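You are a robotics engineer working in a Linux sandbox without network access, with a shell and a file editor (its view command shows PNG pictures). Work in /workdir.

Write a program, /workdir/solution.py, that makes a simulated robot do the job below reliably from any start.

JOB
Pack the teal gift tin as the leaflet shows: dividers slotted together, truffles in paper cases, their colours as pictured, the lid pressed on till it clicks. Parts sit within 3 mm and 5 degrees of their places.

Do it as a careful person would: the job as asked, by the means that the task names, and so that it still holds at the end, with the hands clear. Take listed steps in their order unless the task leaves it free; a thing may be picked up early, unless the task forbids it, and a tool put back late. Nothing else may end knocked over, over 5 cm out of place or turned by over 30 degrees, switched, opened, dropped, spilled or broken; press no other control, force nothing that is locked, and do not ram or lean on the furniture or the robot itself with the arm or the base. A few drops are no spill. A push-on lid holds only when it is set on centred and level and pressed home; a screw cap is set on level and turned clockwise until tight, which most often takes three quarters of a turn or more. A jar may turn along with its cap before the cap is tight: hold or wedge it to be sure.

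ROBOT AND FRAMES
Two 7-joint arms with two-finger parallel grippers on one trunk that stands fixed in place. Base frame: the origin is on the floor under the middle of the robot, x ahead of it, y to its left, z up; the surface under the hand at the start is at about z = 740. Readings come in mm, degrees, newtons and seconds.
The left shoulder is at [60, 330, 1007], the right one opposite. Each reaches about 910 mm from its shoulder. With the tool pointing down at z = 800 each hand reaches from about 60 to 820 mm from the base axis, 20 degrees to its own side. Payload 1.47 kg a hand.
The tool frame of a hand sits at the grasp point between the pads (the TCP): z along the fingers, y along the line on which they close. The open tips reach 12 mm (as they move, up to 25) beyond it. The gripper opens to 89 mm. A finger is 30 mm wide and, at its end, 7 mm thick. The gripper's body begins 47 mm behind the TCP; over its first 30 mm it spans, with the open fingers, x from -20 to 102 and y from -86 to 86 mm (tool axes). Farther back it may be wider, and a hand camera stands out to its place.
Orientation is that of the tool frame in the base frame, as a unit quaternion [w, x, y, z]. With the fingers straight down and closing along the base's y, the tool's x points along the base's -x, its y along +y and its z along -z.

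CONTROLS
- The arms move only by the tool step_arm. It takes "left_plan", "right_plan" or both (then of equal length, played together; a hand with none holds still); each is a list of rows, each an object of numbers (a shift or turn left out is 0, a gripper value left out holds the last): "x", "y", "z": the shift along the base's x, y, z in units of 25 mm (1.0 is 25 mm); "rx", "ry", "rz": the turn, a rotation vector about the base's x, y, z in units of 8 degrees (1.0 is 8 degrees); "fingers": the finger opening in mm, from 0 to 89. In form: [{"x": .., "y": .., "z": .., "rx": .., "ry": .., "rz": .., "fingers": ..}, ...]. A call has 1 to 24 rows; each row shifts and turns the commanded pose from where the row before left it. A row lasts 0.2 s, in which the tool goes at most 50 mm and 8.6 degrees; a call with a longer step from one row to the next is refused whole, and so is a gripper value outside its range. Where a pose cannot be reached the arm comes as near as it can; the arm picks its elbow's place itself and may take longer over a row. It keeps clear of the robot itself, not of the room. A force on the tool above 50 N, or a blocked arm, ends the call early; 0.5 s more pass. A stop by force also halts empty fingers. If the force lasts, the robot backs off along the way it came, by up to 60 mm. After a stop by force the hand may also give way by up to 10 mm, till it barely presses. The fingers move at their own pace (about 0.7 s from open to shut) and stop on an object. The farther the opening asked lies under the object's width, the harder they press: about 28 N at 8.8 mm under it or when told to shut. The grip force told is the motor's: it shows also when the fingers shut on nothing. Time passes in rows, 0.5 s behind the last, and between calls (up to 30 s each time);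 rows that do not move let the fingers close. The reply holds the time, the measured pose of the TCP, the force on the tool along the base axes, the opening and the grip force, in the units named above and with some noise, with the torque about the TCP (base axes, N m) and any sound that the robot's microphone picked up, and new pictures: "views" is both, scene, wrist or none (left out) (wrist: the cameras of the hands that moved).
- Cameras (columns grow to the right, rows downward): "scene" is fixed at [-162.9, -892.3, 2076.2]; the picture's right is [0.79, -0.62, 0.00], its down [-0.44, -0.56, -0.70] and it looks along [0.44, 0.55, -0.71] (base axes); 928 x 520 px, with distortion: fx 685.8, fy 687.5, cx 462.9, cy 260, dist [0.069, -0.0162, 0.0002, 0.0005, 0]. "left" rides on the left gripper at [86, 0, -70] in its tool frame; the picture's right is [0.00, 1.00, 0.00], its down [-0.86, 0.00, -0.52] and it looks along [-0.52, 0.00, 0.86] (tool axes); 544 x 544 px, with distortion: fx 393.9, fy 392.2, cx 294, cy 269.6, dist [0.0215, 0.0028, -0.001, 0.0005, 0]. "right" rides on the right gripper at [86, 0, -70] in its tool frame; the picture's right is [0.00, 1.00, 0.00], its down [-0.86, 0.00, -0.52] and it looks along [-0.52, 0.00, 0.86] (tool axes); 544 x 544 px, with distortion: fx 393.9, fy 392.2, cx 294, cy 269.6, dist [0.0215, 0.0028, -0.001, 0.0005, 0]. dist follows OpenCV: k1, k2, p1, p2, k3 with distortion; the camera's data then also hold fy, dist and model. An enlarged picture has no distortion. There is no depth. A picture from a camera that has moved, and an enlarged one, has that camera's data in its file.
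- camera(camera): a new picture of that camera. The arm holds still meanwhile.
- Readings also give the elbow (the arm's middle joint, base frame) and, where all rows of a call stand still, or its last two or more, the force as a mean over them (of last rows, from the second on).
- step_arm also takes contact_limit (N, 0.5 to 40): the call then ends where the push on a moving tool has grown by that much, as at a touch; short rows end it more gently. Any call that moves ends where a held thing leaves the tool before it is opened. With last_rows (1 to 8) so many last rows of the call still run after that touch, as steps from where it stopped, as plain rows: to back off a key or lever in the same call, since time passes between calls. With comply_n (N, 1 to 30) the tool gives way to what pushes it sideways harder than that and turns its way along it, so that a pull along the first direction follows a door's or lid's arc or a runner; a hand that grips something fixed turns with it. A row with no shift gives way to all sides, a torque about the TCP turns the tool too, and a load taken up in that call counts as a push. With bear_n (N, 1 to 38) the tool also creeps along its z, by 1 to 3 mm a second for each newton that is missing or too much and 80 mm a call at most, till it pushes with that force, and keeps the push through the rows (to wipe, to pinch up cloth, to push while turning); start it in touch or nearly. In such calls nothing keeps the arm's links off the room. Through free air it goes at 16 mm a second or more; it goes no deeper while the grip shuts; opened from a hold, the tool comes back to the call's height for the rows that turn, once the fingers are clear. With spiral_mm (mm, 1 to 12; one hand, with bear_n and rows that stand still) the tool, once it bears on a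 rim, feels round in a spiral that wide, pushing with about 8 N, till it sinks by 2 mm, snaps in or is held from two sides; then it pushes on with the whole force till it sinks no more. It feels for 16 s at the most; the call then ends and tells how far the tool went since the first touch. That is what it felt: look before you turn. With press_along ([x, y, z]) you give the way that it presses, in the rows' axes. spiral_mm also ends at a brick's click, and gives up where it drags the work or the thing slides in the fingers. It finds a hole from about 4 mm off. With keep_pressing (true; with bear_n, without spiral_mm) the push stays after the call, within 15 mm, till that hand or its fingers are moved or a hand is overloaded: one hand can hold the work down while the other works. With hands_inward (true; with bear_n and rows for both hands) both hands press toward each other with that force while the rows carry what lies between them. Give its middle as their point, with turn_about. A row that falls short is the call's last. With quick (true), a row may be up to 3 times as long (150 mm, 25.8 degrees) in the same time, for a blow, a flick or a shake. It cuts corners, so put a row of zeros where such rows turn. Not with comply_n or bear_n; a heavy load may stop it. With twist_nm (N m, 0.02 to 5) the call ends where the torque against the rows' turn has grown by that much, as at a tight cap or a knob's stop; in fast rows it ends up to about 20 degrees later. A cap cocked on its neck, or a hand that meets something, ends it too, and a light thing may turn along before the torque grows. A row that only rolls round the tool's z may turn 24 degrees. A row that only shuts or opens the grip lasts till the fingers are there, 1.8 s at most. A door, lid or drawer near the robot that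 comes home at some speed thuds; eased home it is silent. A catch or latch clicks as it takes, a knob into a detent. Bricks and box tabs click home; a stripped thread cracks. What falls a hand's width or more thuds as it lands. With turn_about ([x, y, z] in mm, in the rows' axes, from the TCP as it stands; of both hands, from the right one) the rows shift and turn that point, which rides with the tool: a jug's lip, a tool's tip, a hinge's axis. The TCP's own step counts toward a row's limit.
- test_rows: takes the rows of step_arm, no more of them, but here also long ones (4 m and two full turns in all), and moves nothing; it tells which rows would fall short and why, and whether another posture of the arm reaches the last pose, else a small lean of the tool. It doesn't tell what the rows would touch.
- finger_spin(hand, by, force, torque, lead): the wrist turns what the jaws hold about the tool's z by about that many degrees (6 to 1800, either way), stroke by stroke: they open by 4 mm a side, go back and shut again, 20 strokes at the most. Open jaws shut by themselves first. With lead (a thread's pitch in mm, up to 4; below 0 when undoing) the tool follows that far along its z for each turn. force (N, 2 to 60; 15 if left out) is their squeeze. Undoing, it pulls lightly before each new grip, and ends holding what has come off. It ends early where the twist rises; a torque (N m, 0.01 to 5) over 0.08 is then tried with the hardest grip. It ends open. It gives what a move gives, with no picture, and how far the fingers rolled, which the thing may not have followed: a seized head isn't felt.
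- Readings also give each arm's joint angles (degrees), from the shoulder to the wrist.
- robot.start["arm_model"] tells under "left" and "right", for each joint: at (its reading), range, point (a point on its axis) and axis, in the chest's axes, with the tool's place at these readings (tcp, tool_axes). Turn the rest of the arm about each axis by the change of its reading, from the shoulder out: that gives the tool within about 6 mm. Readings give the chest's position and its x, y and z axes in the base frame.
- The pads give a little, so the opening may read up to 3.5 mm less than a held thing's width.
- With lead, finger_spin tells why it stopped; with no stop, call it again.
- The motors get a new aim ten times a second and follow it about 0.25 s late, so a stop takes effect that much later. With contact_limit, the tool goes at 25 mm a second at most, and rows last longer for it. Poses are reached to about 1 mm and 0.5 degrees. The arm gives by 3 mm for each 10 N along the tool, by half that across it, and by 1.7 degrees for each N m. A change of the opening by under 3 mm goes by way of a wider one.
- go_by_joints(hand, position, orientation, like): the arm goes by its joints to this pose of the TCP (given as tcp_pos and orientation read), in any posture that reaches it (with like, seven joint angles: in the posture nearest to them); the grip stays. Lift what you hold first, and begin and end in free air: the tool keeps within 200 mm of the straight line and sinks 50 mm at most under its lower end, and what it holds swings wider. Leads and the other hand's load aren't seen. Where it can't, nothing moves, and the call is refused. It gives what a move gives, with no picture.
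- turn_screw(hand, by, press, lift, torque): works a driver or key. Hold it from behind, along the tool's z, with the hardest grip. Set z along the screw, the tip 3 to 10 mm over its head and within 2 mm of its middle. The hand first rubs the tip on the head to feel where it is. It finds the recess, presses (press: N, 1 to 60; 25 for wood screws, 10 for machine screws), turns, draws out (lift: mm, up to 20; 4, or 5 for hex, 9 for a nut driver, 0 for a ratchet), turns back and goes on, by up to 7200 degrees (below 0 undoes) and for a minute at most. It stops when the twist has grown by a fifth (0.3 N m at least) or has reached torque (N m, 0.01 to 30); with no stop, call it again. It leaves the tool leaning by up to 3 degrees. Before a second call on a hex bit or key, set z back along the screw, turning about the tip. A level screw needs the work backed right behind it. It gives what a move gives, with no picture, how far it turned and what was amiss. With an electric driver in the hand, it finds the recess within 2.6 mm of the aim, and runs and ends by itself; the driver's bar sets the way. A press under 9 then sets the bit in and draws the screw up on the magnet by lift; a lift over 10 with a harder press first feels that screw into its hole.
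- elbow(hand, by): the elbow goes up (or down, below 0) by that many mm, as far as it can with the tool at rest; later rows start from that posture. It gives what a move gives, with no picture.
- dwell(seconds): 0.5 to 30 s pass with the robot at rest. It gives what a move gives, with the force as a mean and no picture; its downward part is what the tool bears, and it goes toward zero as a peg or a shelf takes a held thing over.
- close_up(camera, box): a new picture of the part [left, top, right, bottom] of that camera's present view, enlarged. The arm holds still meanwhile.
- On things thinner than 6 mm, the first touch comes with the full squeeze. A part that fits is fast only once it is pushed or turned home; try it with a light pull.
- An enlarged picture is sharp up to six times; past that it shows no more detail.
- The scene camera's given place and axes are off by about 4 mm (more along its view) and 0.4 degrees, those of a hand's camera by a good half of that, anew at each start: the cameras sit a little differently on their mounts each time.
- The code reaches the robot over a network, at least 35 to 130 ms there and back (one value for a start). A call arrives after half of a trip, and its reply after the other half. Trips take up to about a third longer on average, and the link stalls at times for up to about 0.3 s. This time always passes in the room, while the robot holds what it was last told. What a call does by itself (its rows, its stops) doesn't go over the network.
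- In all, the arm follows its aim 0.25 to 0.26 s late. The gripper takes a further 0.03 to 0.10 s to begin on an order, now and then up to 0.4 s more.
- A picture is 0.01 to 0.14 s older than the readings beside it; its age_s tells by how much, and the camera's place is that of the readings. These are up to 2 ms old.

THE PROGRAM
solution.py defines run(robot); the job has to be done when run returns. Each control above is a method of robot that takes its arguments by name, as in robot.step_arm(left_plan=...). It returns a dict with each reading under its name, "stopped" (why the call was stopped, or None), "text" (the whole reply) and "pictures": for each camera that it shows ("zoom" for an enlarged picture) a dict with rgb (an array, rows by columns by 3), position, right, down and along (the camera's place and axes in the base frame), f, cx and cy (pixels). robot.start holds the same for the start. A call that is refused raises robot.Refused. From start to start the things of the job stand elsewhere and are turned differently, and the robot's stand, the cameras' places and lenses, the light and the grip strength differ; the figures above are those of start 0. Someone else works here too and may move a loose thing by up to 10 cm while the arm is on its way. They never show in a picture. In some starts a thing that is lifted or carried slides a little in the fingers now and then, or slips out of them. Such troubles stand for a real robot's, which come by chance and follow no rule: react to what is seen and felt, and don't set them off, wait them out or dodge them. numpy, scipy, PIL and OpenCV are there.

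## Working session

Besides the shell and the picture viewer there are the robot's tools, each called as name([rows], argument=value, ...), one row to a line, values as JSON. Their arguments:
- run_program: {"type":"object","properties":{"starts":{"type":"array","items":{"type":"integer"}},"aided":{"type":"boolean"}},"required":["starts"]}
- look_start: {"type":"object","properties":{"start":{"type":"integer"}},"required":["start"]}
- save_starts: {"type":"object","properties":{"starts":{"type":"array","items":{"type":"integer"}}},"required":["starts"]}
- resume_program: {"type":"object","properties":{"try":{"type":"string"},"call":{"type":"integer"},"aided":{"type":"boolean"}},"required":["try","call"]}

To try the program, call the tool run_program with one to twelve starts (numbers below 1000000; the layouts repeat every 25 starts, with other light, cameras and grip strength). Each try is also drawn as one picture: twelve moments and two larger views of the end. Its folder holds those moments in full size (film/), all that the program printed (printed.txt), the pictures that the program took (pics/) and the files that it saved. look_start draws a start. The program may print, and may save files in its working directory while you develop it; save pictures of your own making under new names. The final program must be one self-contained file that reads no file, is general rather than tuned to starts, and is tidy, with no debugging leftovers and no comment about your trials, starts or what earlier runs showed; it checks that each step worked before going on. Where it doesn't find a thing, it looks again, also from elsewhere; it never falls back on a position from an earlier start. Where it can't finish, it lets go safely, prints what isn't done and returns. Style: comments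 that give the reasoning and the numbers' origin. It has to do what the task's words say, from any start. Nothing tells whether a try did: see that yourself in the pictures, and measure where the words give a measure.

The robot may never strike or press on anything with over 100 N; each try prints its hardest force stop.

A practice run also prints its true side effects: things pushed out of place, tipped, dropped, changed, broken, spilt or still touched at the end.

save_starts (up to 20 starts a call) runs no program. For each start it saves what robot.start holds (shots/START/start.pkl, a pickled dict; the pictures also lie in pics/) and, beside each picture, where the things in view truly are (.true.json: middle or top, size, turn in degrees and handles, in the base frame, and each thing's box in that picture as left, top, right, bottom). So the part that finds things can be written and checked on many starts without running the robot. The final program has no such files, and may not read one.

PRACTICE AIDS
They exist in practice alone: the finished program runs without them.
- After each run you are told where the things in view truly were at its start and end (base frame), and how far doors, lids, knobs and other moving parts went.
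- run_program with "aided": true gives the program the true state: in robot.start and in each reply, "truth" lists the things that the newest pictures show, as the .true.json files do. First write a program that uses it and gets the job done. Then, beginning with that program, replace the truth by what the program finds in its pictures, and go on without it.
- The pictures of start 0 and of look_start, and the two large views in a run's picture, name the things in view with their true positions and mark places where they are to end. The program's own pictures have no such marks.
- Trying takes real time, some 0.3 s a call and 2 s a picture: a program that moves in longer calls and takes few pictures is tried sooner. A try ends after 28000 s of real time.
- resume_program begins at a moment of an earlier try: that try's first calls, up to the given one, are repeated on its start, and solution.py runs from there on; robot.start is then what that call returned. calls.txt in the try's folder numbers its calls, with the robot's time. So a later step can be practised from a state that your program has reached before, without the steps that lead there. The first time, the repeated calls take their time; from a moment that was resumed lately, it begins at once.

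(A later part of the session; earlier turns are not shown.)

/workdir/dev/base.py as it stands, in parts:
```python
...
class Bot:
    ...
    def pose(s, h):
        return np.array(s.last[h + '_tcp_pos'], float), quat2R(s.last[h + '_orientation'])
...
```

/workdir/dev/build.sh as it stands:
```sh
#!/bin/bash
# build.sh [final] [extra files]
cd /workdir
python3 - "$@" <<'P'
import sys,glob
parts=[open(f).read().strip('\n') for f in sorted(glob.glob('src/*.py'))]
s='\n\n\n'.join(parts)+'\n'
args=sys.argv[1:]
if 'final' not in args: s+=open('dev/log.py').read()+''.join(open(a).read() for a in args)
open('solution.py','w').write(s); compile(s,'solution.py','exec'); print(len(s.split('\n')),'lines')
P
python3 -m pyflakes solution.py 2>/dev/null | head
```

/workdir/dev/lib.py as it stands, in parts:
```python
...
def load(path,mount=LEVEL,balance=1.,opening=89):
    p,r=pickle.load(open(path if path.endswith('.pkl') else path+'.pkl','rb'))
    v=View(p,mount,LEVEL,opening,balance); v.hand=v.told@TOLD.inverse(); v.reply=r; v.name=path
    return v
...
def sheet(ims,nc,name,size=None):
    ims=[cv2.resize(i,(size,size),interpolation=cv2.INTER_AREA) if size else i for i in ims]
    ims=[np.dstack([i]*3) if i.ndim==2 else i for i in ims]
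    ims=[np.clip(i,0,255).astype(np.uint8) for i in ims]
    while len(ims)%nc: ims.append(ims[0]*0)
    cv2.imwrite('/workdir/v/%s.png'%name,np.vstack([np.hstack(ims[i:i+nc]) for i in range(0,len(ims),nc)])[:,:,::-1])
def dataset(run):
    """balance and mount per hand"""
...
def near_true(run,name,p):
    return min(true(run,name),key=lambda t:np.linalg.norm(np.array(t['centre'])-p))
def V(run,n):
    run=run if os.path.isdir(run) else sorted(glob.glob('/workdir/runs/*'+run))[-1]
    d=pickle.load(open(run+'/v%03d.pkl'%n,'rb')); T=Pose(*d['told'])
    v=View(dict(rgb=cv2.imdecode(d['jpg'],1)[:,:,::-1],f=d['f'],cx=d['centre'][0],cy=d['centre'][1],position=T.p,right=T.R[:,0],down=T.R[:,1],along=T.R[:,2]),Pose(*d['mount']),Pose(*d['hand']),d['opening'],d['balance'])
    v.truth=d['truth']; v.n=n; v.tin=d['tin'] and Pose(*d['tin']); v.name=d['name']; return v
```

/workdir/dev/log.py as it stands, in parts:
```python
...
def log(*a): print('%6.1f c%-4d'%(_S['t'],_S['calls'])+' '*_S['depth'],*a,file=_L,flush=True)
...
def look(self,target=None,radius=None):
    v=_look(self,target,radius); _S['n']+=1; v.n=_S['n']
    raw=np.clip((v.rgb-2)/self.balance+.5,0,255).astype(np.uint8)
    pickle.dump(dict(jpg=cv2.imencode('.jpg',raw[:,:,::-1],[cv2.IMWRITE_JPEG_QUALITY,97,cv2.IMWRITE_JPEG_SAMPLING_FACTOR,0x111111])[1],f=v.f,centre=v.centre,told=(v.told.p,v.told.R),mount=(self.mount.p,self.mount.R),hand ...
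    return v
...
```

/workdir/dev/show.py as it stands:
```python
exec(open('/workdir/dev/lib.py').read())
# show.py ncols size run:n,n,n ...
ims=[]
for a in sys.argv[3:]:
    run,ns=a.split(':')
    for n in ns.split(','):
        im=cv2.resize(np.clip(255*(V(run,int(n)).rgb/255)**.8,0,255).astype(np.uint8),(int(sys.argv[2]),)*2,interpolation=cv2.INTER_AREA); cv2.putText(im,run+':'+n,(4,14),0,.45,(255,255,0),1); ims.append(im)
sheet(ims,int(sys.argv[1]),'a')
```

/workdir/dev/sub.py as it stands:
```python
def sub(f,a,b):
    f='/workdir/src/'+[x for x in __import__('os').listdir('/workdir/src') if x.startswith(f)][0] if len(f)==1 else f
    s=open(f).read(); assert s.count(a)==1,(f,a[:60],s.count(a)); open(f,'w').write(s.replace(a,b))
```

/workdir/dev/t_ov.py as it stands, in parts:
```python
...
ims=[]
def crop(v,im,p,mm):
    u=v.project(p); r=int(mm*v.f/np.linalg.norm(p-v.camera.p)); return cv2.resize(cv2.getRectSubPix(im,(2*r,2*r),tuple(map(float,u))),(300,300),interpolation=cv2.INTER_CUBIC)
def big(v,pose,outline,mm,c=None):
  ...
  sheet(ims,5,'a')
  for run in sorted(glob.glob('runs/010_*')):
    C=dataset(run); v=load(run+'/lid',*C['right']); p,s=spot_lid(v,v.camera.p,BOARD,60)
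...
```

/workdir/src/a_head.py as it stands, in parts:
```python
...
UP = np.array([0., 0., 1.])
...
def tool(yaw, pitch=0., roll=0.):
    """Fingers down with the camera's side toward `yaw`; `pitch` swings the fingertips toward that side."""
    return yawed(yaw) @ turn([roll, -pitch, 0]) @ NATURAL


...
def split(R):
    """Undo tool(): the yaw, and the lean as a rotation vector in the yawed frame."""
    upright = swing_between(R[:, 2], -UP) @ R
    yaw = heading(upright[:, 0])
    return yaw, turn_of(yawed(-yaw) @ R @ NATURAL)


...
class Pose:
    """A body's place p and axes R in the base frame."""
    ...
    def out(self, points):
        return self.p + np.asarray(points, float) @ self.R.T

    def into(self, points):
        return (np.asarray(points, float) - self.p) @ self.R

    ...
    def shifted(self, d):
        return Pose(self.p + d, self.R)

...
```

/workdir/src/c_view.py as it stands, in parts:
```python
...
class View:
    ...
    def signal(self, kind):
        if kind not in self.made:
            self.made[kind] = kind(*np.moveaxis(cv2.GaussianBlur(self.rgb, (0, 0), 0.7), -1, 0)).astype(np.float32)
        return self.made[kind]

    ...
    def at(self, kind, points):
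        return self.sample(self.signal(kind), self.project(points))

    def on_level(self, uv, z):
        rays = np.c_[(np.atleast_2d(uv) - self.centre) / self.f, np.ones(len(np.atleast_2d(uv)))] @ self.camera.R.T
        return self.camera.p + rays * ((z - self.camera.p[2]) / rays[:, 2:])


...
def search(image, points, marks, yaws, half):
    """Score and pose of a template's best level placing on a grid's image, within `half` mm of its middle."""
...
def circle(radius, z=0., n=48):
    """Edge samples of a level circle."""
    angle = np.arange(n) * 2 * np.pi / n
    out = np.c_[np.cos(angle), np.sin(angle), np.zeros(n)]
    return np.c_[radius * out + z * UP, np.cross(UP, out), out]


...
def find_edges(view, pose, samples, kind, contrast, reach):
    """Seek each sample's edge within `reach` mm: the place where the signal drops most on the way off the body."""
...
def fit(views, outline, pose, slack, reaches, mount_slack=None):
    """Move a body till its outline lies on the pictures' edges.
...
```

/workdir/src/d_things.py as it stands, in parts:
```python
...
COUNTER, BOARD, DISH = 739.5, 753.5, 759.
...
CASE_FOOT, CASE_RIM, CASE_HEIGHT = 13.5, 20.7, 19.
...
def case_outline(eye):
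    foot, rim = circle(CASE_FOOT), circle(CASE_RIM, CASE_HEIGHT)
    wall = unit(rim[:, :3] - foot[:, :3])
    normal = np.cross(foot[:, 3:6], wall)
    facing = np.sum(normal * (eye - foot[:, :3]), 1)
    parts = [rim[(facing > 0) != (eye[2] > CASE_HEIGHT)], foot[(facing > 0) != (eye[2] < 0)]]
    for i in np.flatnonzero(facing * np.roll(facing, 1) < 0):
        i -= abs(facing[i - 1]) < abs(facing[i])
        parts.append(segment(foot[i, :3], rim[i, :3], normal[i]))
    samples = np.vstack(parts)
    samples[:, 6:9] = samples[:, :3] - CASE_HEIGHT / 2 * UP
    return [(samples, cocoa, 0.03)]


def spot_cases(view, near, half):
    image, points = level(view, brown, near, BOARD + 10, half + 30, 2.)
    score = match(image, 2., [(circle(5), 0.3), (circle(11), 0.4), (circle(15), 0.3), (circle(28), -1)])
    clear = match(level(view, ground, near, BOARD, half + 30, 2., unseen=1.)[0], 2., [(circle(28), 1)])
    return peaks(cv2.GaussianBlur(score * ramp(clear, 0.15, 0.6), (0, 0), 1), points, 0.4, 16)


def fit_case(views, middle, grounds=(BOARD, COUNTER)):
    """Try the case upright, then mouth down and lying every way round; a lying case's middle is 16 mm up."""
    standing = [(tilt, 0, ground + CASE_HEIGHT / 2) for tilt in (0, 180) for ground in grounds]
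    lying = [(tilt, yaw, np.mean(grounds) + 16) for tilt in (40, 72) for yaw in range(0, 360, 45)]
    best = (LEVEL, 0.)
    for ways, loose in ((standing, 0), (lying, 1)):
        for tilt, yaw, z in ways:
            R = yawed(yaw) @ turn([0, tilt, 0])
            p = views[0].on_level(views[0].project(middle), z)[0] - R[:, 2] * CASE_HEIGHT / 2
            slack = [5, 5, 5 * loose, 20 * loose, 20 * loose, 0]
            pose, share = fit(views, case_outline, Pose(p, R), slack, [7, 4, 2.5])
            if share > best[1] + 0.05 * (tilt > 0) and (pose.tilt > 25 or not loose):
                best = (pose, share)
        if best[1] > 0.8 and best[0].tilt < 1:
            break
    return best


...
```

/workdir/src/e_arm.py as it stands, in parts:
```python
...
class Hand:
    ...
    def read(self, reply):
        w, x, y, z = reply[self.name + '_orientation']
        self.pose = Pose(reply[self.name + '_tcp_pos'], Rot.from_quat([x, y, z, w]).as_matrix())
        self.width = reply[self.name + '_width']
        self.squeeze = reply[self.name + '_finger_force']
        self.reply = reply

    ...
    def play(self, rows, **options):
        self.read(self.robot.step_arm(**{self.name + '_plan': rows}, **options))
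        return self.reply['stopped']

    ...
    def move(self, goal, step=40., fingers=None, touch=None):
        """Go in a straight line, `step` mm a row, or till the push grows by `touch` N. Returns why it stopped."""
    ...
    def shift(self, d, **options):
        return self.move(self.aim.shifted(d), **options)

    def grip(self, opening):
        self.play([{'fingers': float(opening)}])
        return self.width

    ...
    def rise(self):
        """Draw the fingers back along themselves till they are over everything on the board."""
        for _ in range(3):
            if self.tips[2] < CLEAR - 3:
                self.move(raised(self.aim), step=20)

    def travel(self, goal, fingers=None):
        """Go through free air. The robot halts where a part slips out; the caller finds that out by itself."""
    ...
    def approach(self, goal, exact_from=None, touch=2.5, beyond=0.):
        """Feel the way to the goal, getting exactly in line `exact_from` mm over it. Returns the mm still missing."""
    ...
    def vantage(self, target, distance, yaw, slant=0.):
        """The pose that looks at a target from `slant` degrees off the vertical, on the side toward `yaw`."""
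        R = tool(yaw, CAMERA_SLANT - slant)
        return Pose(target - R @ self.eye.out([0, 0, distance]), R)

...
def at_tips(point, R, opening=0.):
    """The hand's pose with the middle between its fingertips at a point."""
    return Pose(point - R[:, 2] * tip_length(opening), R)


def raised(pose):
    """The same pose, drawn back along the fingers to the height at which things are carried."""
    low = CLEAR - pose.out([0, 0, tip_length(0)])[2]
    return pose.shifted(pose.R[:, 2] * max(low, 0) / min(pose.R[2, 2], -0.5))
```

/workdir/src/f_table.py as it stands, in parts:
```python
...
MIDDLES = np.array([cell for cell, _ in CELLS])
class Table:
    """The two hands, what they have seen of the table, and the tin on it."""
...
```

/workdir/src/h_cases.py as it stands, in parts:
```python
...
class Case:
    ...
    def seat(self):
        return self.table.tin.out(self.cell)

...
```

```bash
cd /workdir && grep -hE "RES|\*|Error" runs/015_start*/log.txt | cut -c1-170
```

```text
  41.7 c36   RES 13 19 4 zerr -0.7 0.5 held [ 75. -27. -72.] 0 after [ 75. -27.   0.] 0 5
  74.0 c69   RES 13 19 0 zerr 0.1 0.4 held [-0. -1. -3.] 0 after [ 1. -2.  0.] 0 9
 107.9 c104  RES 13 12 0 zerr 0.7 0.9 held [ 0. -1. -2.] 0 after [-1.  0.  0.] 0 13
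 136.7 c133  RES 15 12 0 zerr -0.6 0.0 held [-0. -2. -4.] 0 after [ 0. -2.  0.] 0 17
 169.8 c168  RES 15 15 0 zerr -0.9 -0.1 held [ 0. -1. -4.] 1 after [ 0. -4.  0.] 0 21
 199.9 c199  RES 15 19 0 zerr -0.1 0.2 held [-0. -1. -3.] 0 after [0. 0. 0.] 0 25
 224.1 c222  RES 16 15 0 zerr 0.4 -0.5 held [-1.  0. -4.] 2 after [0. 1. 0.] 0 29
 254.8 c253  RES 14 10 0 zerr -0.9 -0.4 held [ 1.  0. -3.] 0 after [0. 0. 0.] 0 33
 276.7 c271  RES 13 19 4 zerr -0.8 -0.5 held [ 0. -2. -1.] 0 after [ 0. -1.  0.] 0 35
 306.6 c299  RES 13 19 0 zerr 0.2 0.5 held [ 0. -0. -3.] 0 after [ 38. -52.   0.] 0 37
 330.9 c320  RES 13 12 0 zerr 1.7 14.4 held [1. 1. 2.] 4 after [-4.  4.  0.] 0 39
 364.4 c346  RES 15 12 0 zerr 1.0 -0.2 held [-1.  0.  1.] 1 after [-2.  0. 72.] 8 41
  38.0 c29   RES 13 19 4 zerr -0.7 0.6 held [-0. -1. -1.] 1 after [0. 0. 0.] 0 5
  63.6 c54   RES 13 19 0 zerr 0.6 0.9 held [-0. -0. -2.] 0 after [0. 0. 0.] 0 9
  88.2 c78   RES 13 12 0 zerr 0.7 0.9 held [ 0. -2. -4.] 0 after [0. 0. 0.] 0 13
 122.3 c113  RES 15 12 0 zerr 0.1 0.2 held [ 0. -1. -4.] 1 after [ 0. -3.  0.] 0 17
 151.4 c143  RES 15 15 0 zerr -0.6 0.7 held [-0. -1. -5.] 0 after [ 0. -1.  0.] 0 21
 183.2 c176  RES 15 19 0 zerr 0.1 0.6 held [-0. -1. -5.] 1 after [0. 0. 0.] 0 25
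 208.8 c201  RES 16 15 0 zerr 0.0 0.1 held [-0. -1. -5.] 0 after [ 0. -1.  0.] 0 29
 238.3 c231  RES 14 10 0 zerr -0.2 0.3 held [-0. -1. -3.] 0 after [0. 0. 0.] 0 33
 266.8 c258  RES 13 19 4 zerr 0.5 0.3 held [-0. -1. -3.] 0 after [-1.  1. 68.] 0 35
```

```bash
cd /workdir && rm -f v/a.png && python3 dev/show.py 6 300 015_start9:2,4,10,12,14,16,18,20,30,32,34,35 015_start4:18,20,36,37,40,41
```

```text
(no output)
```

View /workdir/v/a.png

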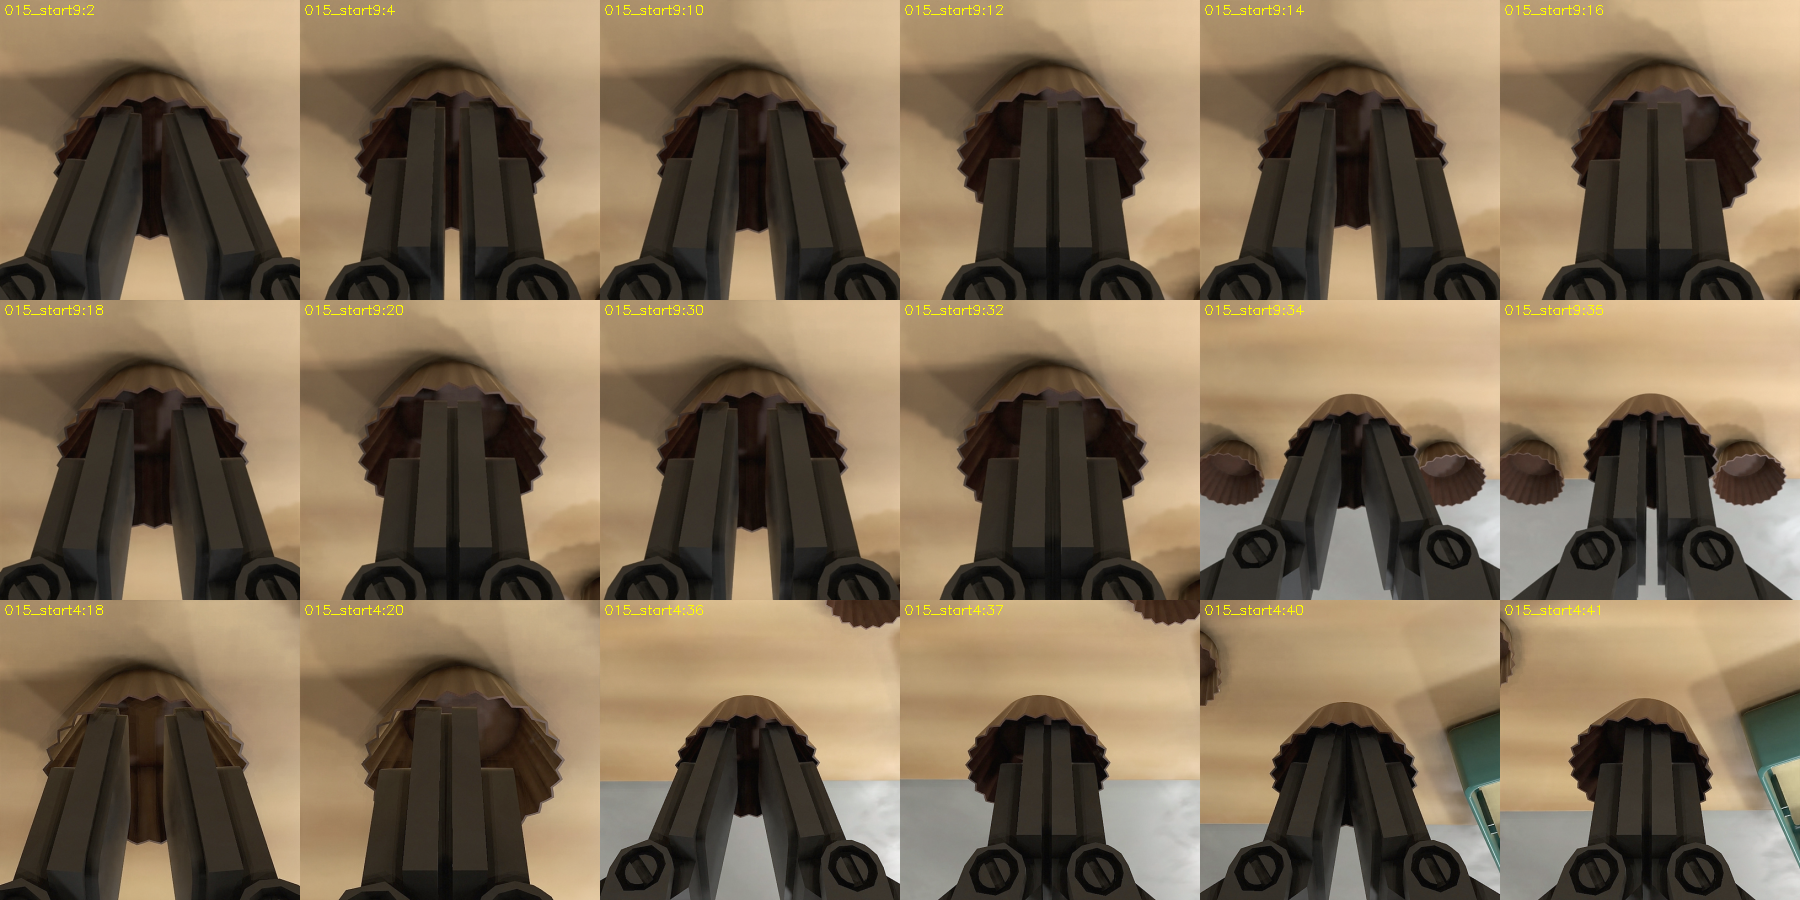

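```bash
cd /workdir && cat > dev/x_case.py <<'E'

def _run(robot):
    table=Table(robot); h=table.left; rng=np.random.default_rng(int(h.pose.p[0]*1000)%977)
    h.travel(h.vantage(np.array([560,260,BOARD]),430,0)); v=h.look()
    al=[np.array(t['centre']) for t in _S['truth']]
    cs=[np.array(t['centre']) for t in _S['truth'] if 'case' in t['name'] and t['tilt']<5 and t['centre'][2]>762 and 470<t['centre'][0]<680]
    c=c0=max(cs,key=lambda c:sorted(np.linalg.norm(c-x) for x in al)[1])
    def truth(p):
        v=h.look(h.tips,60); t=min([t for t in _S['truth'] if 'case' in t['name']],key=lambda t:np.linalg.norm(t['centre']-p)); return np.array(t['centre']),t['tilt'],v.n
    for rep in range(6):
      for name,depth,spread,up,rel in (('A',15.5,14,0,[0]),('B',15.5,14,4,[0]),('C',15.5,14,4,[11,8,5,0]),('D',14.5,11,3,[8,5,0]),('E',16.5,17,4,[14,11,8,5,0])):
        R=tool(rng.uniform(-30,30)); g=at_tips(np.r_[c[:2],BOARD+depth],R)
        h.travel(raised(g),fingers=0); h.approach(g,6,touch=2); e=h.pose.p-g.p
        h.grip(spread); 
        h.shift(10*UP,step=5); h.rise(); h.shift([0,80,0]); h.shift([0,-80,0]); a,ta,n=truth(h.tips); a=a-h.tips
        g=at_tips(np.r_[c0[:2],BOARD+depth+up],R); h.move(g.shifted(10*UP)); h.approach(g,4,touch=2); e2=h.pose.p-g.p; at=h.pose.p.copy()
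        h.play([{'fingers':float(w)} for w in rel for _ in range(1+(len(rel)>1))]+[{}]*2)
        h.shift(20*UP,step=10); h.rise(); b,tb,n=truth(c0)
        log('RES',name,'zerr %4.1f %4.1f'%(e[2],e2[2]),'held',(a@R*[1,1,-1]).round(0).astype(int),ta,'after',((b-np.r_[at[:2],763])@R).round(0).astype(int),tb,n)
        c=b
        if b[2]>800: h.play([{'z':-1.8},{'z':1.8},{'z':-1.8},{'z':1.8}]); c,tb,n=truth(c0)
        if tb>5 or c[2]>766: return
E
dev/build.sh dev/x_case.py
```

```text
1583 lines
```

run_program(starts=[9,13], aided=true)

```text
start 9: the program ran to its end; ended at 729 s after 643 calls; force stops 0; side effects: none; picture: runs/016_start9/film.png
truly, at the start (base frame, mm): gift tin middle [539.0, 10.0, 776.0], turned -90.0 degrees; long divider middle [745.0, 225.0, 771.0], turned -90.0 degrees; short divider middle [673.0, 225.0, 771.0], turned -90.0 degrees; short divider middle [709.0, 225.0, 771.0], turned -90.0 degrees; paper case middle [552.0, 133.0, 763.0], turned -169.0 degrees; dark truffle middle [664.0, -167.0, 774.0], turned -90.0 degrees; paper case middle [440.0, 94.0, 763.0], turned -71.0 degrees; coconut truffle middle [604.0, -167.0, 774.0], turned -40.0 degrees; paper case middle [533.0, 252.0, 763.0], turned -62.0 degrees; pistachio truffle middle [664.0, -283.0, 774.0], turned 10.0 degrees; paper case middle [454.0, 319.0, 763.0], turned -116.0 degrees; pistachio truffle middle [604.0, -225.0, 774.0], turned 60.0 degrees; paper case middle [453.0, 190.0, 763.0], turned -32.0 degrees; coconut truffle middle [604.0, -283.0, 774.0], turned 110.0 degrees; paper case middle [637.0, 360.0, 763.0], turned -4.0 degrees; dark truffle middle [664.0, -225.0, 774.0], turned 160.0 degrees
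truly, at the end (base frame, mm): gift tin middle [539.0, 10.0, 776.0], turned -90.0 degrees; long divider middle [745.0, 225.0, 771.0], turned -90.0 degrees; short divider middle [673.0, 225.0, 771.0], turned -90.0 degrees; short divider middle [709.0, 225.0, 771.0], turned -90.0 degrees; paper case middle [552.0, 133.0, 763.0], turned -169.0 degrees; paper case middle [440.0, 94.0, 763.0], turned -71.0 degrees; paper case middle [533.0, 252.0, 763.0], turned -62.0 degrees; pistachio truffle middle [664.0, -283.0, 774.0], turned 10.0 degrees; paper case middle [454.0, 319.0, 763.0], turned -116.0 degrees; paper case middle [453.0, 190.0, 763.0], turned -32.0 degrees; paper case middle [638.0, 361.0, 763.0], turned -14.0 degrees; dark truffle middle [664.0, -225.0, 774.0], turned 160.0 degrees; clear lid middle [699.0, 10.0, 771.0], turned -90.0 degrees; card holder middle [709.0, 225.0, 760.0], turned -90.0 degrees; beech pastry board middle [614.0, 10.0, 747.0], turned -90.0 degrees; shallow dish middle [634.0, -225.0, 764.0], turned -90.0 degrees
t=728 calls=643 pics=61

start 13: the program ran to its end; ended at 834 s after 721 calls; force stops 0; side effects: none; picture: runs/016_start13/film.png
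truly, at the start (base frame, mm): gift tin middle [519.0, 53.0, 776.0], turned -2.0 degrees; long divider middle [745.0, 225.0, 771.0], turned -90.0 degrees; short divider middle [673.0, 225.0, 771.0], turned -90.0 degrees; short divider middle [709.0, 225.0, 771.0], turned -90.0 degrees; paper case middle [529.0, 160.0, 763.0], turned -90.0 degrees; dark truffle middle [664.0, -167.0, 774.0], turned -90.0 degrees; paper case middle [596.0, 365.0, 763.0], turned 42.0 degrees; coconut truffle middle [604.0, -167.0, 774.0], turned -40.0 degrees; paper case middle [436.0, 191.0, 763.0], turned -129.0 degrees; pistachio truffle middle [664.0, -283.0, 774.0], turned 10.0 degrees; paper case middle [690.0, 321.0, 763.0], turned 113.0 degrees; pistachio truffle middle [604.0, -225.0, 774.0], turned 60.0 degrees; paper case middle [547.0, 227.0, 763.0], turned 59.0 degrees; coconut truffle middle [604.0, -283.0, 774.0], turned 110.0 degrees; paper case middle [456.0, 356.0, 763.0], turned -78.0 degrees; dark truffle middle [664.0, -225.0, 774.0], turned 160.0 degrees
truly, at the end (base frame, mm): gift tin middle [519.0, 53.0, 776.0], turned -2.0 degrees; long divider middle [745.0, 225.0, 771.0], turned -90.0 degrees; short divider middle [673.0, 225.0, 771.0], turned -90.0 degrees; short divider middle [709.0, 225.0, 771.0], turned -90.0 degrees; paper case middle [529.0, 160.0, 763.0], turned -90.0 degrees; dark truffle middle [664.0, -167.0, 774.0], turned -90.0 degrees; paper case middle [595.0, 365.0, 763.0], turned 55.0 degrees; coconut truffle middle [604.0, -167.0, 774.0], turned -40.0 degrees; paper case middle [436.0, 191.0, 763.0], turned -129.0 degrees; pistachio truffle middle [664.0, -283.0, 774.0], turned 10.0 degrees; paper case middle [690.0, 321.0, 763.0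], turned 113.0 degrees; pistachio truffle middle [604.0, -225.0, 774.0], turned 60.0 degrees; paper case middle [547.0, 227.0, 763.0], turned 59.0 degrees; coconut truffle middle [604.0, -283.0, 774.0], turned 110.0 degrees; paper case middle [456.0, 356.0, 763.0], turned -78.0 degrees; dark truffle middle [664.0, -225.0, 774.0], turned 160.0 degrees
t=834 calls=721 pics=61
```

```bash
cd /workdir && grep -hE "RES|\*|Error" runs/016_start*/log.txt | cut -c14-170 | sort -s -k2,2
```

```text
RES A zerr -1.1  0.8 held [ 0  1 -4] 1 after [1 0 0] 0 3
RES A zerr -0.6 -0.1 held [ 1  1 -4] 0 after [1 0 0] 0 13
RES A zerr -0.2  0.5 held [-1  0 -6] 0 after [-1  0  0] 0 23
RES A zerr  0.7  0.5 held [ 0 -1 -5] 1 after [1 0 0] 0 33
RES A zerr -0.9  0.3 held [ 0  0 -4] 1 after [0 0 0] 0 43
RES A zerr  0.1  0.3 held [ 0  0 -5] 1 after [0 0 0] 0 53
RES A zerr -0.1  0.1 held [ 0  0 -5] 1 after [0 0 0] 0 3
RES A zerr  0.5  0.2 held [ 0  0 -4] 2 after [0 0 0] 0 13
RES A zerr -0.7  0.2 held [ 0  1 -3] 0 after [0 1 0] 0 23
RES A zerr -0.4  0.9 held [ 0  2 -5] 3 after [0 0 0] 0 33
RES A zerr -0.1  0.4 held [ 0  0 -5] 1 after [0 0 0] 0 43
RES A zerr -0.2  1.0 held [ 0  0 -5] 0 after [0 0 0] 0 53
RES B zerr -0.6 -0.2 held [ 0  1 -4] 1 after [0 0 0] 0 5
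RES B zerr  0.0  0.2 held [ 0  0 -4] 2 after [-1  0  0] 0 15
RES B zerr -0.1 -0.2 held [ 0 -1 -4] 1 after [-1  0  0] 0 25
RES B zerr -1.2  0.1 held [ 1  0 -4] 0 after [0 0 0] 0 35
RES B zerr -0.1  0.5 held [ 1  0 -5] 1 after [0 0 0] 0 45
RES B zerr -0.4  1.1 held [ 1  1 -5] 0 after [0 0 0] 0 55
RES B zerr  0.0  0.3 held [ 0  0 -5] 1 after [0 0 0] 0 5
RES B zerr -0.2  0.4 held [ 0  0 -4] 1 after [0 0 0] 0 15
RES B zerr -0.2 -0.3 held [ 0 -1 -4] 1 after [ 0 -1  0] 0 25
RES B zerr -1.1 -0.4 held [ 0  1 -4] 0 after [0 0 0] 0 35
RES B zerr  0.5  0.2 held [ 0  0 -5] 1 after [-1  0  0] 0 45
RES B zerr -0.3 -0.1 held [ 0  0 -5] 0 after [0 0 0] 0 55
RES C zerr  0.3 -0.1 held [-1  0 -5] 1 after [1 0 0] 0 7
RES C zerr -0.4  0.5 held [ 0  1 -5] 2 after [-1  0  0] 0 17
RES C zerr  0.0  1.1 held [ 1 -1 -5] 1 after [ 0 -1  0] 0 27
RES C zerr  0.9 -1.8 held [ 0  0 -5] 1 after [ 1 -2  0] 0 37
RES C zerr  0.9  0.4 held [ 0  1 -5] 1 after [ 0 -1  0] 0 47
RES C zerr -0.9 -0.9 held [ 0  0 -4] 0 after [2 3 0] 0 57
RES C zerr  0.7 -0.2 held [-1  0 -5] 1 after [0 0 0] 0 7
RES C zerr  0.0 -0.5 held [ 1  1 -5] 1 after [1 3 0] 0 17
RES C zerr -1.2  0.1 held [ 0  1 -4] 1 after [0 0 0] 0 27
RES C zerr -0.4 -0.3 held [-1  0 -4] 1 after [0 0 0] 0 37
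RES C zerr -0.6  0.3 held [ 0  1 -5] 1 after [1 0 0] 0 47
RES C zerr -0.1  0.2 held [ 0  1 -4] 0 after [0 0 0] 0 57
RES D zerr  0.7 -0.8 held [ 0  2 -4] 2 after [ 0 -1  0] 0 9
RES D zerr -0.4 -0.1 held [ 0 -1 -4] 1 after [0 0 0] 0 19
RES D zerr -0.8  0.1 held [ 1  1 -3] 0 after [0 0 0] 0 29
RES D zerr -0.3 -0.1 held [ 0  0 -3] 1 after [0 0 0] 0 39
RES D zerr  0.3 -0.6 held [ 0  1 -4] 0 after [1 0 0] 0 49
RES D zerr  0.0 -0.3 held [ 2  1 -4] 1 after [0 0 0] 0 59
RES D zerr  0.1 -0.1 held [ 0  0 -4] 0 after [0 0 0] 0 9
RES D zerr  0.4  0.3 held [ 0  0 -4] 0 after [0 0 0] 0 19
RES D zerr -0.4  0.3 held [ 0  1 -3] 2 after [0 0 0] 0 29
RES D zerr -0.3 -1.0 held [ 0  0 -4] 1 after [0 1 0] 0 39
RES D zerr -1.4 -0.4 held [ 0  0 -3] 1 after [0 0 0] 0 49
RES D zerr  0.6  0.0 held [-1  0 -5] 0 after [0 0 0] 0 59
RES E zerr  0.0 -1.0 held [ 0 -1 -5] 1 after [0 0 0] 0 11
RES E zerr  0.0 -0.1 held [ 0  0 -6] 1 after [0 0 0] 0 21
RES E zerr -0.7 -0.6 held [-1 -1 -5] 2 after [-2  0  0] 0 31
RES E zerr -0.2 -1.1 held [ 0  1 -6] 1 after [5 4 0] 0 41
RES E zerr  0.2 -0.3 held [ 0  0 -5] 1 after [-1  0  0] 0 51
RES E zerr -0.6  0.1 held [ 0  0 -5] 2 after [-1  0  0] 0 61
RES E zerr  0.2 -0.7 held [ 0  0 -6] 0 after [0 1 0] 0 11
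RES E zerr -0.1  0.2 held [ 0  0 -6] 2 after [0 0 0] 0 21
RES E zerr  0.6 -0.3 held [-1  1 -7] 2 after [-1  1  0] 0 31
RES E zerr -0.1 -0.5 held [ 0  0 -5] 2 after [1 0 0] 0 41
RES E zerr -0.1 -0.2 held [ 0  0 -5] 1 after [0 0 0] 0 51
RES E zerr -0.5 -0.5 held [ 0  1 -5] 2 after [ 2 -1  0] 0 61
```

```bash
cd /workdir && cat > dev/t_x.py <<'E'
exec(open('/workdir/dev/t_ov.py').read().split("if __name__")[0])
for run,n,k in (('013_start9',45,0),('013_start9',54,1),('013_start4',52,0),('013_start4',65,2),('012_start9',45,0),('013_start13',70,2)):
    v=V(run,n); seat=v.tin.out(MIDDLES[k]); 
    p,sh=fit([v],case_outline,Pose(seat,np.eye(3)),[5,5,0,0,0,0],[7,4,2.5]); print(p.p-seat,sh); ims.append(big(v,p,case_outline,36,p.out([0,0,9.5])))
    s=v.signal(cocoa); ims.append(crop(v,np.clip((s+.7)*255,0,255).astype(np.uint8),seat+9.5*UP,36))
    s=v.signal(brown); ims.append(crop(v,np.clip(s*255,0,255).astype(np.uint8),seat+9.5*UP,36))
sheet(ims,6,'a')
E
rm -f v/a.png; python3 dev/t_x.py
```

```text
[-0.12  0.81  0.  ] 0.6875
[-0.18  0.11  0.  ] 0.5833333333333334
[ 0.8  -0.57  0.  ] 0.7916666666666666
[-0.42  3.76  0.  ] 0.375
[ 0.6  -0.02 -0.  ] 0.4166666666666667
[-1.96  0.91 -0.  ] 0.625
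```

View /workdir/v/a.png

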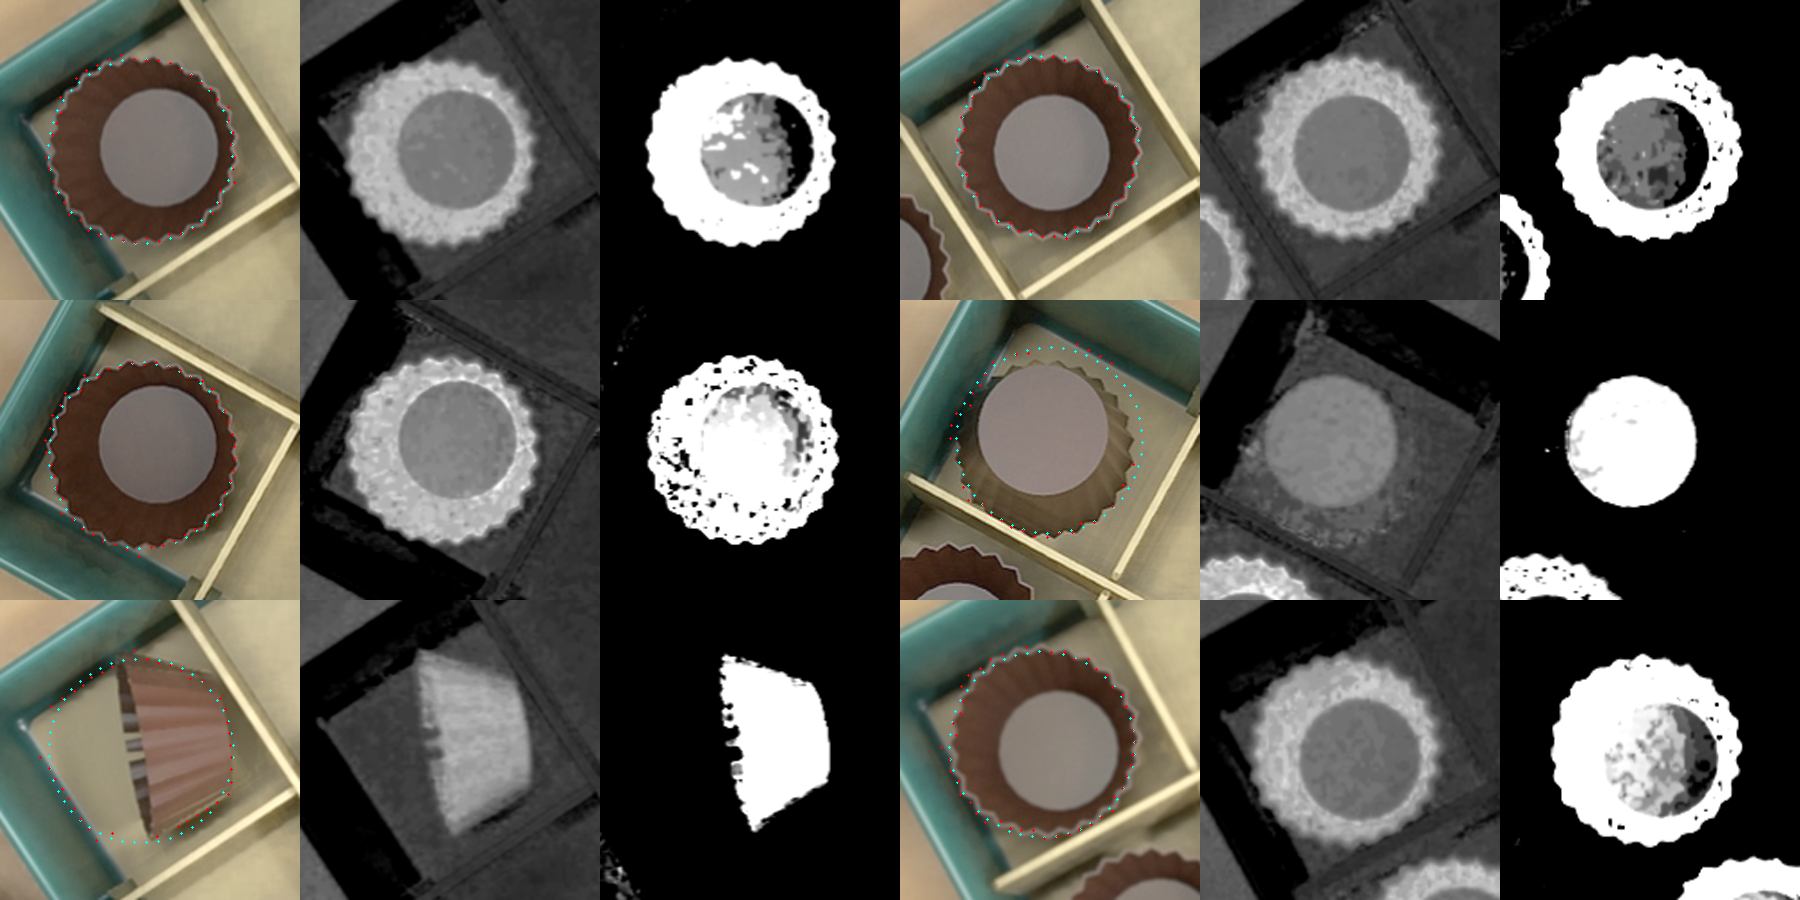

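```bash
cd /workdir && python3 - <<'E'
exec(open('dev/sub.py').read())
sub('d',"""    samples[:, 6:9] = samples[:, :3] - CASE_HEIGHT / 2 * UP
    return [(samples, cocoa, 0.03)]
""","""    samples[:, 6:9] = samples[:, :3] - CASE_HEIGHT / 2 * UP
    # Through the mouth the floor shows as a pale disc. Its edge is crisp, whereas the pleated rim is a zigzag.
    disc = circle(CASE_FOOT - 0.4, 0.5)
    at_mouth = disc[:, :3] + (eye - disc[:, :3]) * CASE_HEIGHT / max(eye[2], 1e-3)
    disc = disc[np.linalg.norm(at_mouth[:, :2], axis=1) < CASE_RIM - 2.5]
    return [(samples, cocoa, 0.03)] + [(disc, colour, 0.08)] * (len(disc) > 0)
""")
sub('d',"slack, [7, 4, 2.5])","slack, [7, 4, 3])")
E
cat > dev/t_case.py <<'E'
exec(open('/workdir/dev/t_ov.py').read().split("if __name__")[0])
import re
for run in sys.argv[1:]:
    seen=set()
    for l in open('runs/'+run+'/log.txt'):
        m=re.search(r'fit_case \((v\d+)\) .* TRUE paper case \[(.*?)\] \S+ t(\d+)',l)
        if not m or m[2] in seen: continue
        seen.add(m[2]); v=V('runs/'+run,int(m[1][1:])); c=np.array(eval(m[2])); intin=c[2]>767
        if intin: seat=min(v.tin.out(MIDDLES),key=lambda s:np.linalg.norm(s-c)); p,sh=fit_case([v],seat+9.5*UP,seat[2:])
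        else: p,sh=fit_case([v],spot_cases(v,c,20)[0][1])
        (S,k,cn)=case_outline(p.into(v.camera.p))[-1]; P,nn,o,seen_,good=find_edges(v,p,S,k,cn,2); o=o*v.camera.into(P)[:,2]/v.f
        print(run,m[1],'tin' if intin else '   ','true t',m[3],'fit t%.0f'%p.tilt,'%.2f'%sh,(p.out([0,0,9.5])-c).round(1),'disc',len(S),good.mean().round(2),np.median(o[good]).round(2))
for run in sorted(glob.glob('runs/010_*')):
    C=dataset(run)
    for f in sorted(glob.glob(run+'/case?a.pkl')):
        vs=[load(f,*C['left']),load(f.replace('a.pkl','b.pkl'),*C['left'])]; c=vs[0].on_level(vs[0].centre,763)[0]; m=spot_cases(vs[0],c,10)[0][1]; t=near_true(run,'case',m)
        out=''
        for k in (1,2): p,sh=fit_case(vs[:k],m); out+=' | t%.0f %.2f %s'%(p.tilt,sh,(p.out([0,0,9.5])-t['centre']).round(1))
        print(f[5:],t['tilt'],out)
E
python3 dev/t_case.py 013_start9 013_start4 013_start13 012_start9 012_start2 2>&1 | cut -c1-130
```

```text
013_start9 v043     true t 0 fit t0 0.69 [-0.1  0.3  0. ] disc 31 1.0 1.15
013_start9 v045 tin true t 0 fit t0 0.52 [1.  0.7 0.1] disc 48 1.0 1.22
013_start9 v049     true t 0 fit t0 0.73 [-0.2  0.4  0. ] disc 33 1.0 1.2
013_start9 v052     true t 0 fit t0 0.73 [0.  0.6 0. ] disc 33 1.0 1.19
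013_start9 v054 tin true t 0 fit t25 0.55 [-0.4 -3.1 10.6] disc 34 0.32 -0.08
013_start4 v049     true t 0 fit t58 0.69 [-6.4 -1.8  2.5] disc 32 0.59 -0.53
013_start4 v052 tin true t 0 fit t0 0.53 [-0.7 -0.1 -0.1] disc 48 1.0 1.06
013_start4 v054 tin true t 0 fit t0 0.60 [-0.1  0.1 -0.1] disc 48 1.0 1.09
013_start4 v056     true t 0 fit t0 0.68 [-0.1 -0.2  0. ] disc 32 1.0 1.21
013_start4 v059     true t 0 fit t0 0.67 [-0.5  0.4 -0. ] disc 31 1.0 1.19
013_start4 v061 tin true t 0 fit t28 0.56 [-0.4 -4.5 14.5] disc 30 0.4 0.05
013_start4 v063     true t 0 fit t0 0.67 [ 0.  -0.1  0. ] disc 32 1.0 1.26
013_start4 v065 tin true t 180 fit t59 0.60 [-1.5 -2.4  6.4] disc 68 0.87 -0.13
013_start4 v067     true t 0 fit t56 0.70 [-6.3 -2.5  2.4] disc 33 0.82 -0.02
013_start4 v073     true t 0 fit t0 0.64 [ 0.  -0.1 -0. ] disc 32 1.0 1.24
Traceback (most recent call last):
  File "/workdir/dev/t_case.py", line 10, in <module>
    else: p,sh=fit_case([v],spot_cases(v,c,20)[0][1])
                            ~~~~~~~~~~~~~~~~~~^^^
IndexError: list index out of range
```

```bash
cd /workdir && sed -i 's/disc = circle(CASE_FOOT - 0.4, 0.5)/disc = circle(14.2, 1.)/' src/d_things.py && sed -i 's/        else: p,sh=fit_case(\[v\],spot_cases(v,c,20)\[0\]\[1\])/        elif not spot_cases(v,c,20): print(run,m[1],"NONE",c); continue\n        else: p,sh=fit_case([v],spot_cases(v,c,20)[0][1])/' dev/t_case.py && python3 dev/t_case.py 013_start9 013_start4 013_start13 012_start9 012_start2 2>&1 | cut -c1-130
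```

```text
  return _methods._mean(a, axis=axis, dtype=dtype,
  ret = ret.dtype.type(ret / rcount)
013_start9 v043     true t 0 fit t0 0.95 [-0.1  0.2  0. ] disc 29 1.0 0.02
013_start9 v045 tin true t 0 fit t0 0.85 [0.7 0.1 0.1] disc 48 1.0 0.07
013_start9 v049     true t 0 fit t0 0.99 [-0.2  0.3  0. ] disc 30 1.0 -0.0
013_start9 v052     true t 0 fit t0 0.95 [ 0.   0.3 -0. ] disc 30 1.0 0.03
013_start9 v054 tin true t 0 fit t0 0.82 [0.2 0.4 0. ] disc 48 1.0 0.12
013_start4 v049     true t 0 fit t0 0.87 [-0.1  0.   0. ] disc 29 1.0 -0.01
013_start4 v052 tin true t 0 fit t0 0.92 [-0.6 -0.4 -0.1] disc 48 1.0 -0.04
013_start4 v054 tin true t 0 fit t0 0.92 [-0.3 -0.2 -0.1] disc 48 1.0 -0.04
013_start4 v056     true t 0 fit t0 0.92 [-0.1 -0.4 -0. ] disc 30 1.0 0.0
013_start4 v059     true t 0 fit t0 0.92 [-0.4  0.2 -0. ] disc 29 1.0 0.02
013_start4 v061 tin true t 0 fit t0 0.93 [-0.4 -0.4 -0. ] disc 48 1.0 -0.01
013_start4 v063     true t 0 fit t0 0.96 [ 0.1 -0.3  0. ] disc 30 1.0 0.05
013_start4 v065 tin true t 180 fit t45 0.60 [ 1.8 -1.9  3.4] disc 5 0.0 nan
013_start4 v067     true t 0 fit t0 0.86 [-0.2 -0.5 -0. ] disc 30 1.0 0.03
013_start4 v073     true t 0 fit t0 0.92 [ 0.  -0.3 -0. ] disc 30 1.0 0.01
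013_start4 v081 NONE [684. 359. 763.]
013_start4 v088     true t 0 fit t0 0.85 [ 0.2 -0.3 -0. ] disc 30 1.0 -0.01
013_start4 v100     true t 0 fit t0 0.86 [ 0.5 -0.1  0. ] disc 30 1.0 0.06
013_start4 v115     true t 0 fit t0 0.81 [ 0.3 -0.1 -0. ] disc 30 1.0 -0.01
013_start4 v122     true t 0 fit t0 0.78 [ 0.2 -0.5  0. ] disc 31 1.0 0.02
013_start13 v043     true t 0 fit t0 0.95 [-0.6 -0.2 -0. ] disc 31 1.0 -0.01
013_start13 v045 tin true t 0 fit t0 0.85 [-0.5 -0.1  0.2] disc 48 1.0 0.07
013_start13 v047 tin true t 0 fit t0 0.84 [-1.   0.6  0.2] disc 48 1.0 0.1
013_start13 v053     true t 0 fit t0 0.86 [-0.7 -0.1  0. ] disc 29 1.0 0.07
013_start13 v056 tin true t 0 fit t0 0.90 [-0.9 -0.4  0. ] disc 48 1.0 0.2
013_start13 v060     true t 0 fit t0 0.86 [-0.8 -0.1  0. ] disc 29 1.0 0.06
013_start13 v063 tin true t 0 fit t0 0.79 [-0.4 -0.3 -0.2] disc 48 1.0 0.21
012_start9 v043     true t 0 fit t0 0.96 [-0.1  1.  -0. ] disc 29 1.0 0.02
012_start9 v045 tin true t 72 fit t60 0.56 [-2.2  6.6  1. ] disc 68 0.74 -0.02
012_start2 v057     true t 0 fit t0 1.00 [0.2 0.7 0. ] disc 30 1.0 0.0
012_start2 v059 tin true t 0 fit t0 0.84 [ 0.9  0.4 -1. ] disc 48 1.0 -0.03
012_start2 v064 tin true t 0 fit t0 0.91 [ 0.1  0.4 -1. ] disc 48 1.0 -0.03
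Traceback (most recent call last):
  File "/workdir/dev/t_case.py", line 17, in <module>
    vs=[load(f,*C['left']),load(f.replace('a.pkl','b.pkl'),*C['left'])]; c=vs[0].on_level(vs[0].centre,763)[0]; m=spot_cases(vs[0]
                           ~~~~^^^^^^^^^^^^^^^^^^^^^^^^^^^^^^^^^^^^^^^
  File "<string>", line 6, in load
FileNotFoundError: [Errno 2] No such file or directory: 'runs/010_start1/case0b.pkl'
```

```bash
cd /workdir && sed -i "s/vs=\[load(f,\*C\['left'\]),load(f.replace('a.pkl','b.pkl'),\*C\['left'\])\]/vs=[load(g,*C['left']) for g in (f,f.replace('a.pkl','b.pkl')) if os.path.exists(g)]/" dev/t_case.py && python3 dev/t_case.py 2>&1 | cut -c1-130; grep -B3 -A6 v081 runs/013_start4/log.txt | cut -c1-150
```

```text
010_start1/case0a.pkl 0  | t0 1.00 [-0.5  0.2 -0. ] | t0 1.00 [-0.5  0.2 -0. ]
010_start1/case1a.pkl 0  | t0 1.00 [-0.3 -0.8 -0. ] | t0 1.00 [-0.3 -0.8 -0. ]
010_start1/case2a.pkl 0  | t0 1.00 [-0.1 -0.9 -0. ] | t0 1.00 [-0.1 -0.9 -0. ]
010_start5/case0a.pkl 0  | t0 0.90 [-0.2 -0.1 -0. ] | t0 0.90 [-0.2 -0.1 -0. ]
010_start5/case1a.pkl 0  | t0 1.00 [-0.2 -0.  -0. ] | t0 1.00 [-0.2 -0.  -0. ]
010_start5/case2a.pkl 0  | t0 0.78 [-0.2 -0.1 -0. ] | t0 0.78 [-0.2 -0.1 -0. ]
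010_start7/case1a.pkl 37  | t41 0.67 [ 0.7 -0.2  0.8] | t41 0.67 [ 0.7 -0.2  0.8]
010_start7/case2a.pkl 0  | t0 1.00 [ 0.  -0.1 -0. ] | t0 1.00 [ 0.  -0.1 -0. ]
010_start8/case0a.pkl 72  | t73 0.94 [-0.4 -0.3  6.6] | t73 0.94 [-0.4 -0.3  6.6]
010_start8/case1a.pkl 0  | t0 1.00 [-0.2  0.6 -0. ] | t0 1.00 [-0.2  0.6 -0. ]
010_start8/case2a.pkl 0  | t0 1.00 [-0.3  0.6 -0. ] | t0 1.00 [-0.3  0.6 -0. ]
 613.5 c442  = inspect  -> v078 TRUE tin [503.0, 9.0, 776.0] y-65.0 (est-true [-0.7 -1. ]); l[ 0  0 19] y0 t0 s[-26  -1  20] y0 t0 s[26 -1 19] y0 t0 p
 613.5 c442  = done paper case 3 v078 -> False None
 613.5 c442  > take paper case 3
 620.4 c449   = fit_case (v081) (<745.9,200.4,754.4 y90.1 t38.3> 0.38) TRUE paper case [684.0, 359.0, 763.0] y94.0 t0
 622.7 c451   = fit_case (v081 v082) (<731.6,202.2,753.8 y0.1 t50.9> 0.30) TRUE paper case [684.0, 359.0, 763.0] y94.0 t0
 622.7 c451   > survey 
 646.9 c469   = survey -> None <502.3,8.0,753.5 y-65.1 t0.1> v87
 650.6 c472   = fit_case (v088) (<527.3,324.3,753.5 y0.0 t0.0> 0.90) TRUE paper case [527.0, 324.0, 763.0] y-23.0 t0
 659.3 c479   = approach left <527.3,324.3,790.8 y24.9 t0.0> 9.00 -> 1.04 err [1.  0.9]
 660.3 c480   = grip left 19 -> 19.50 0.0N
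 662.6 c482  = take -> left 
```

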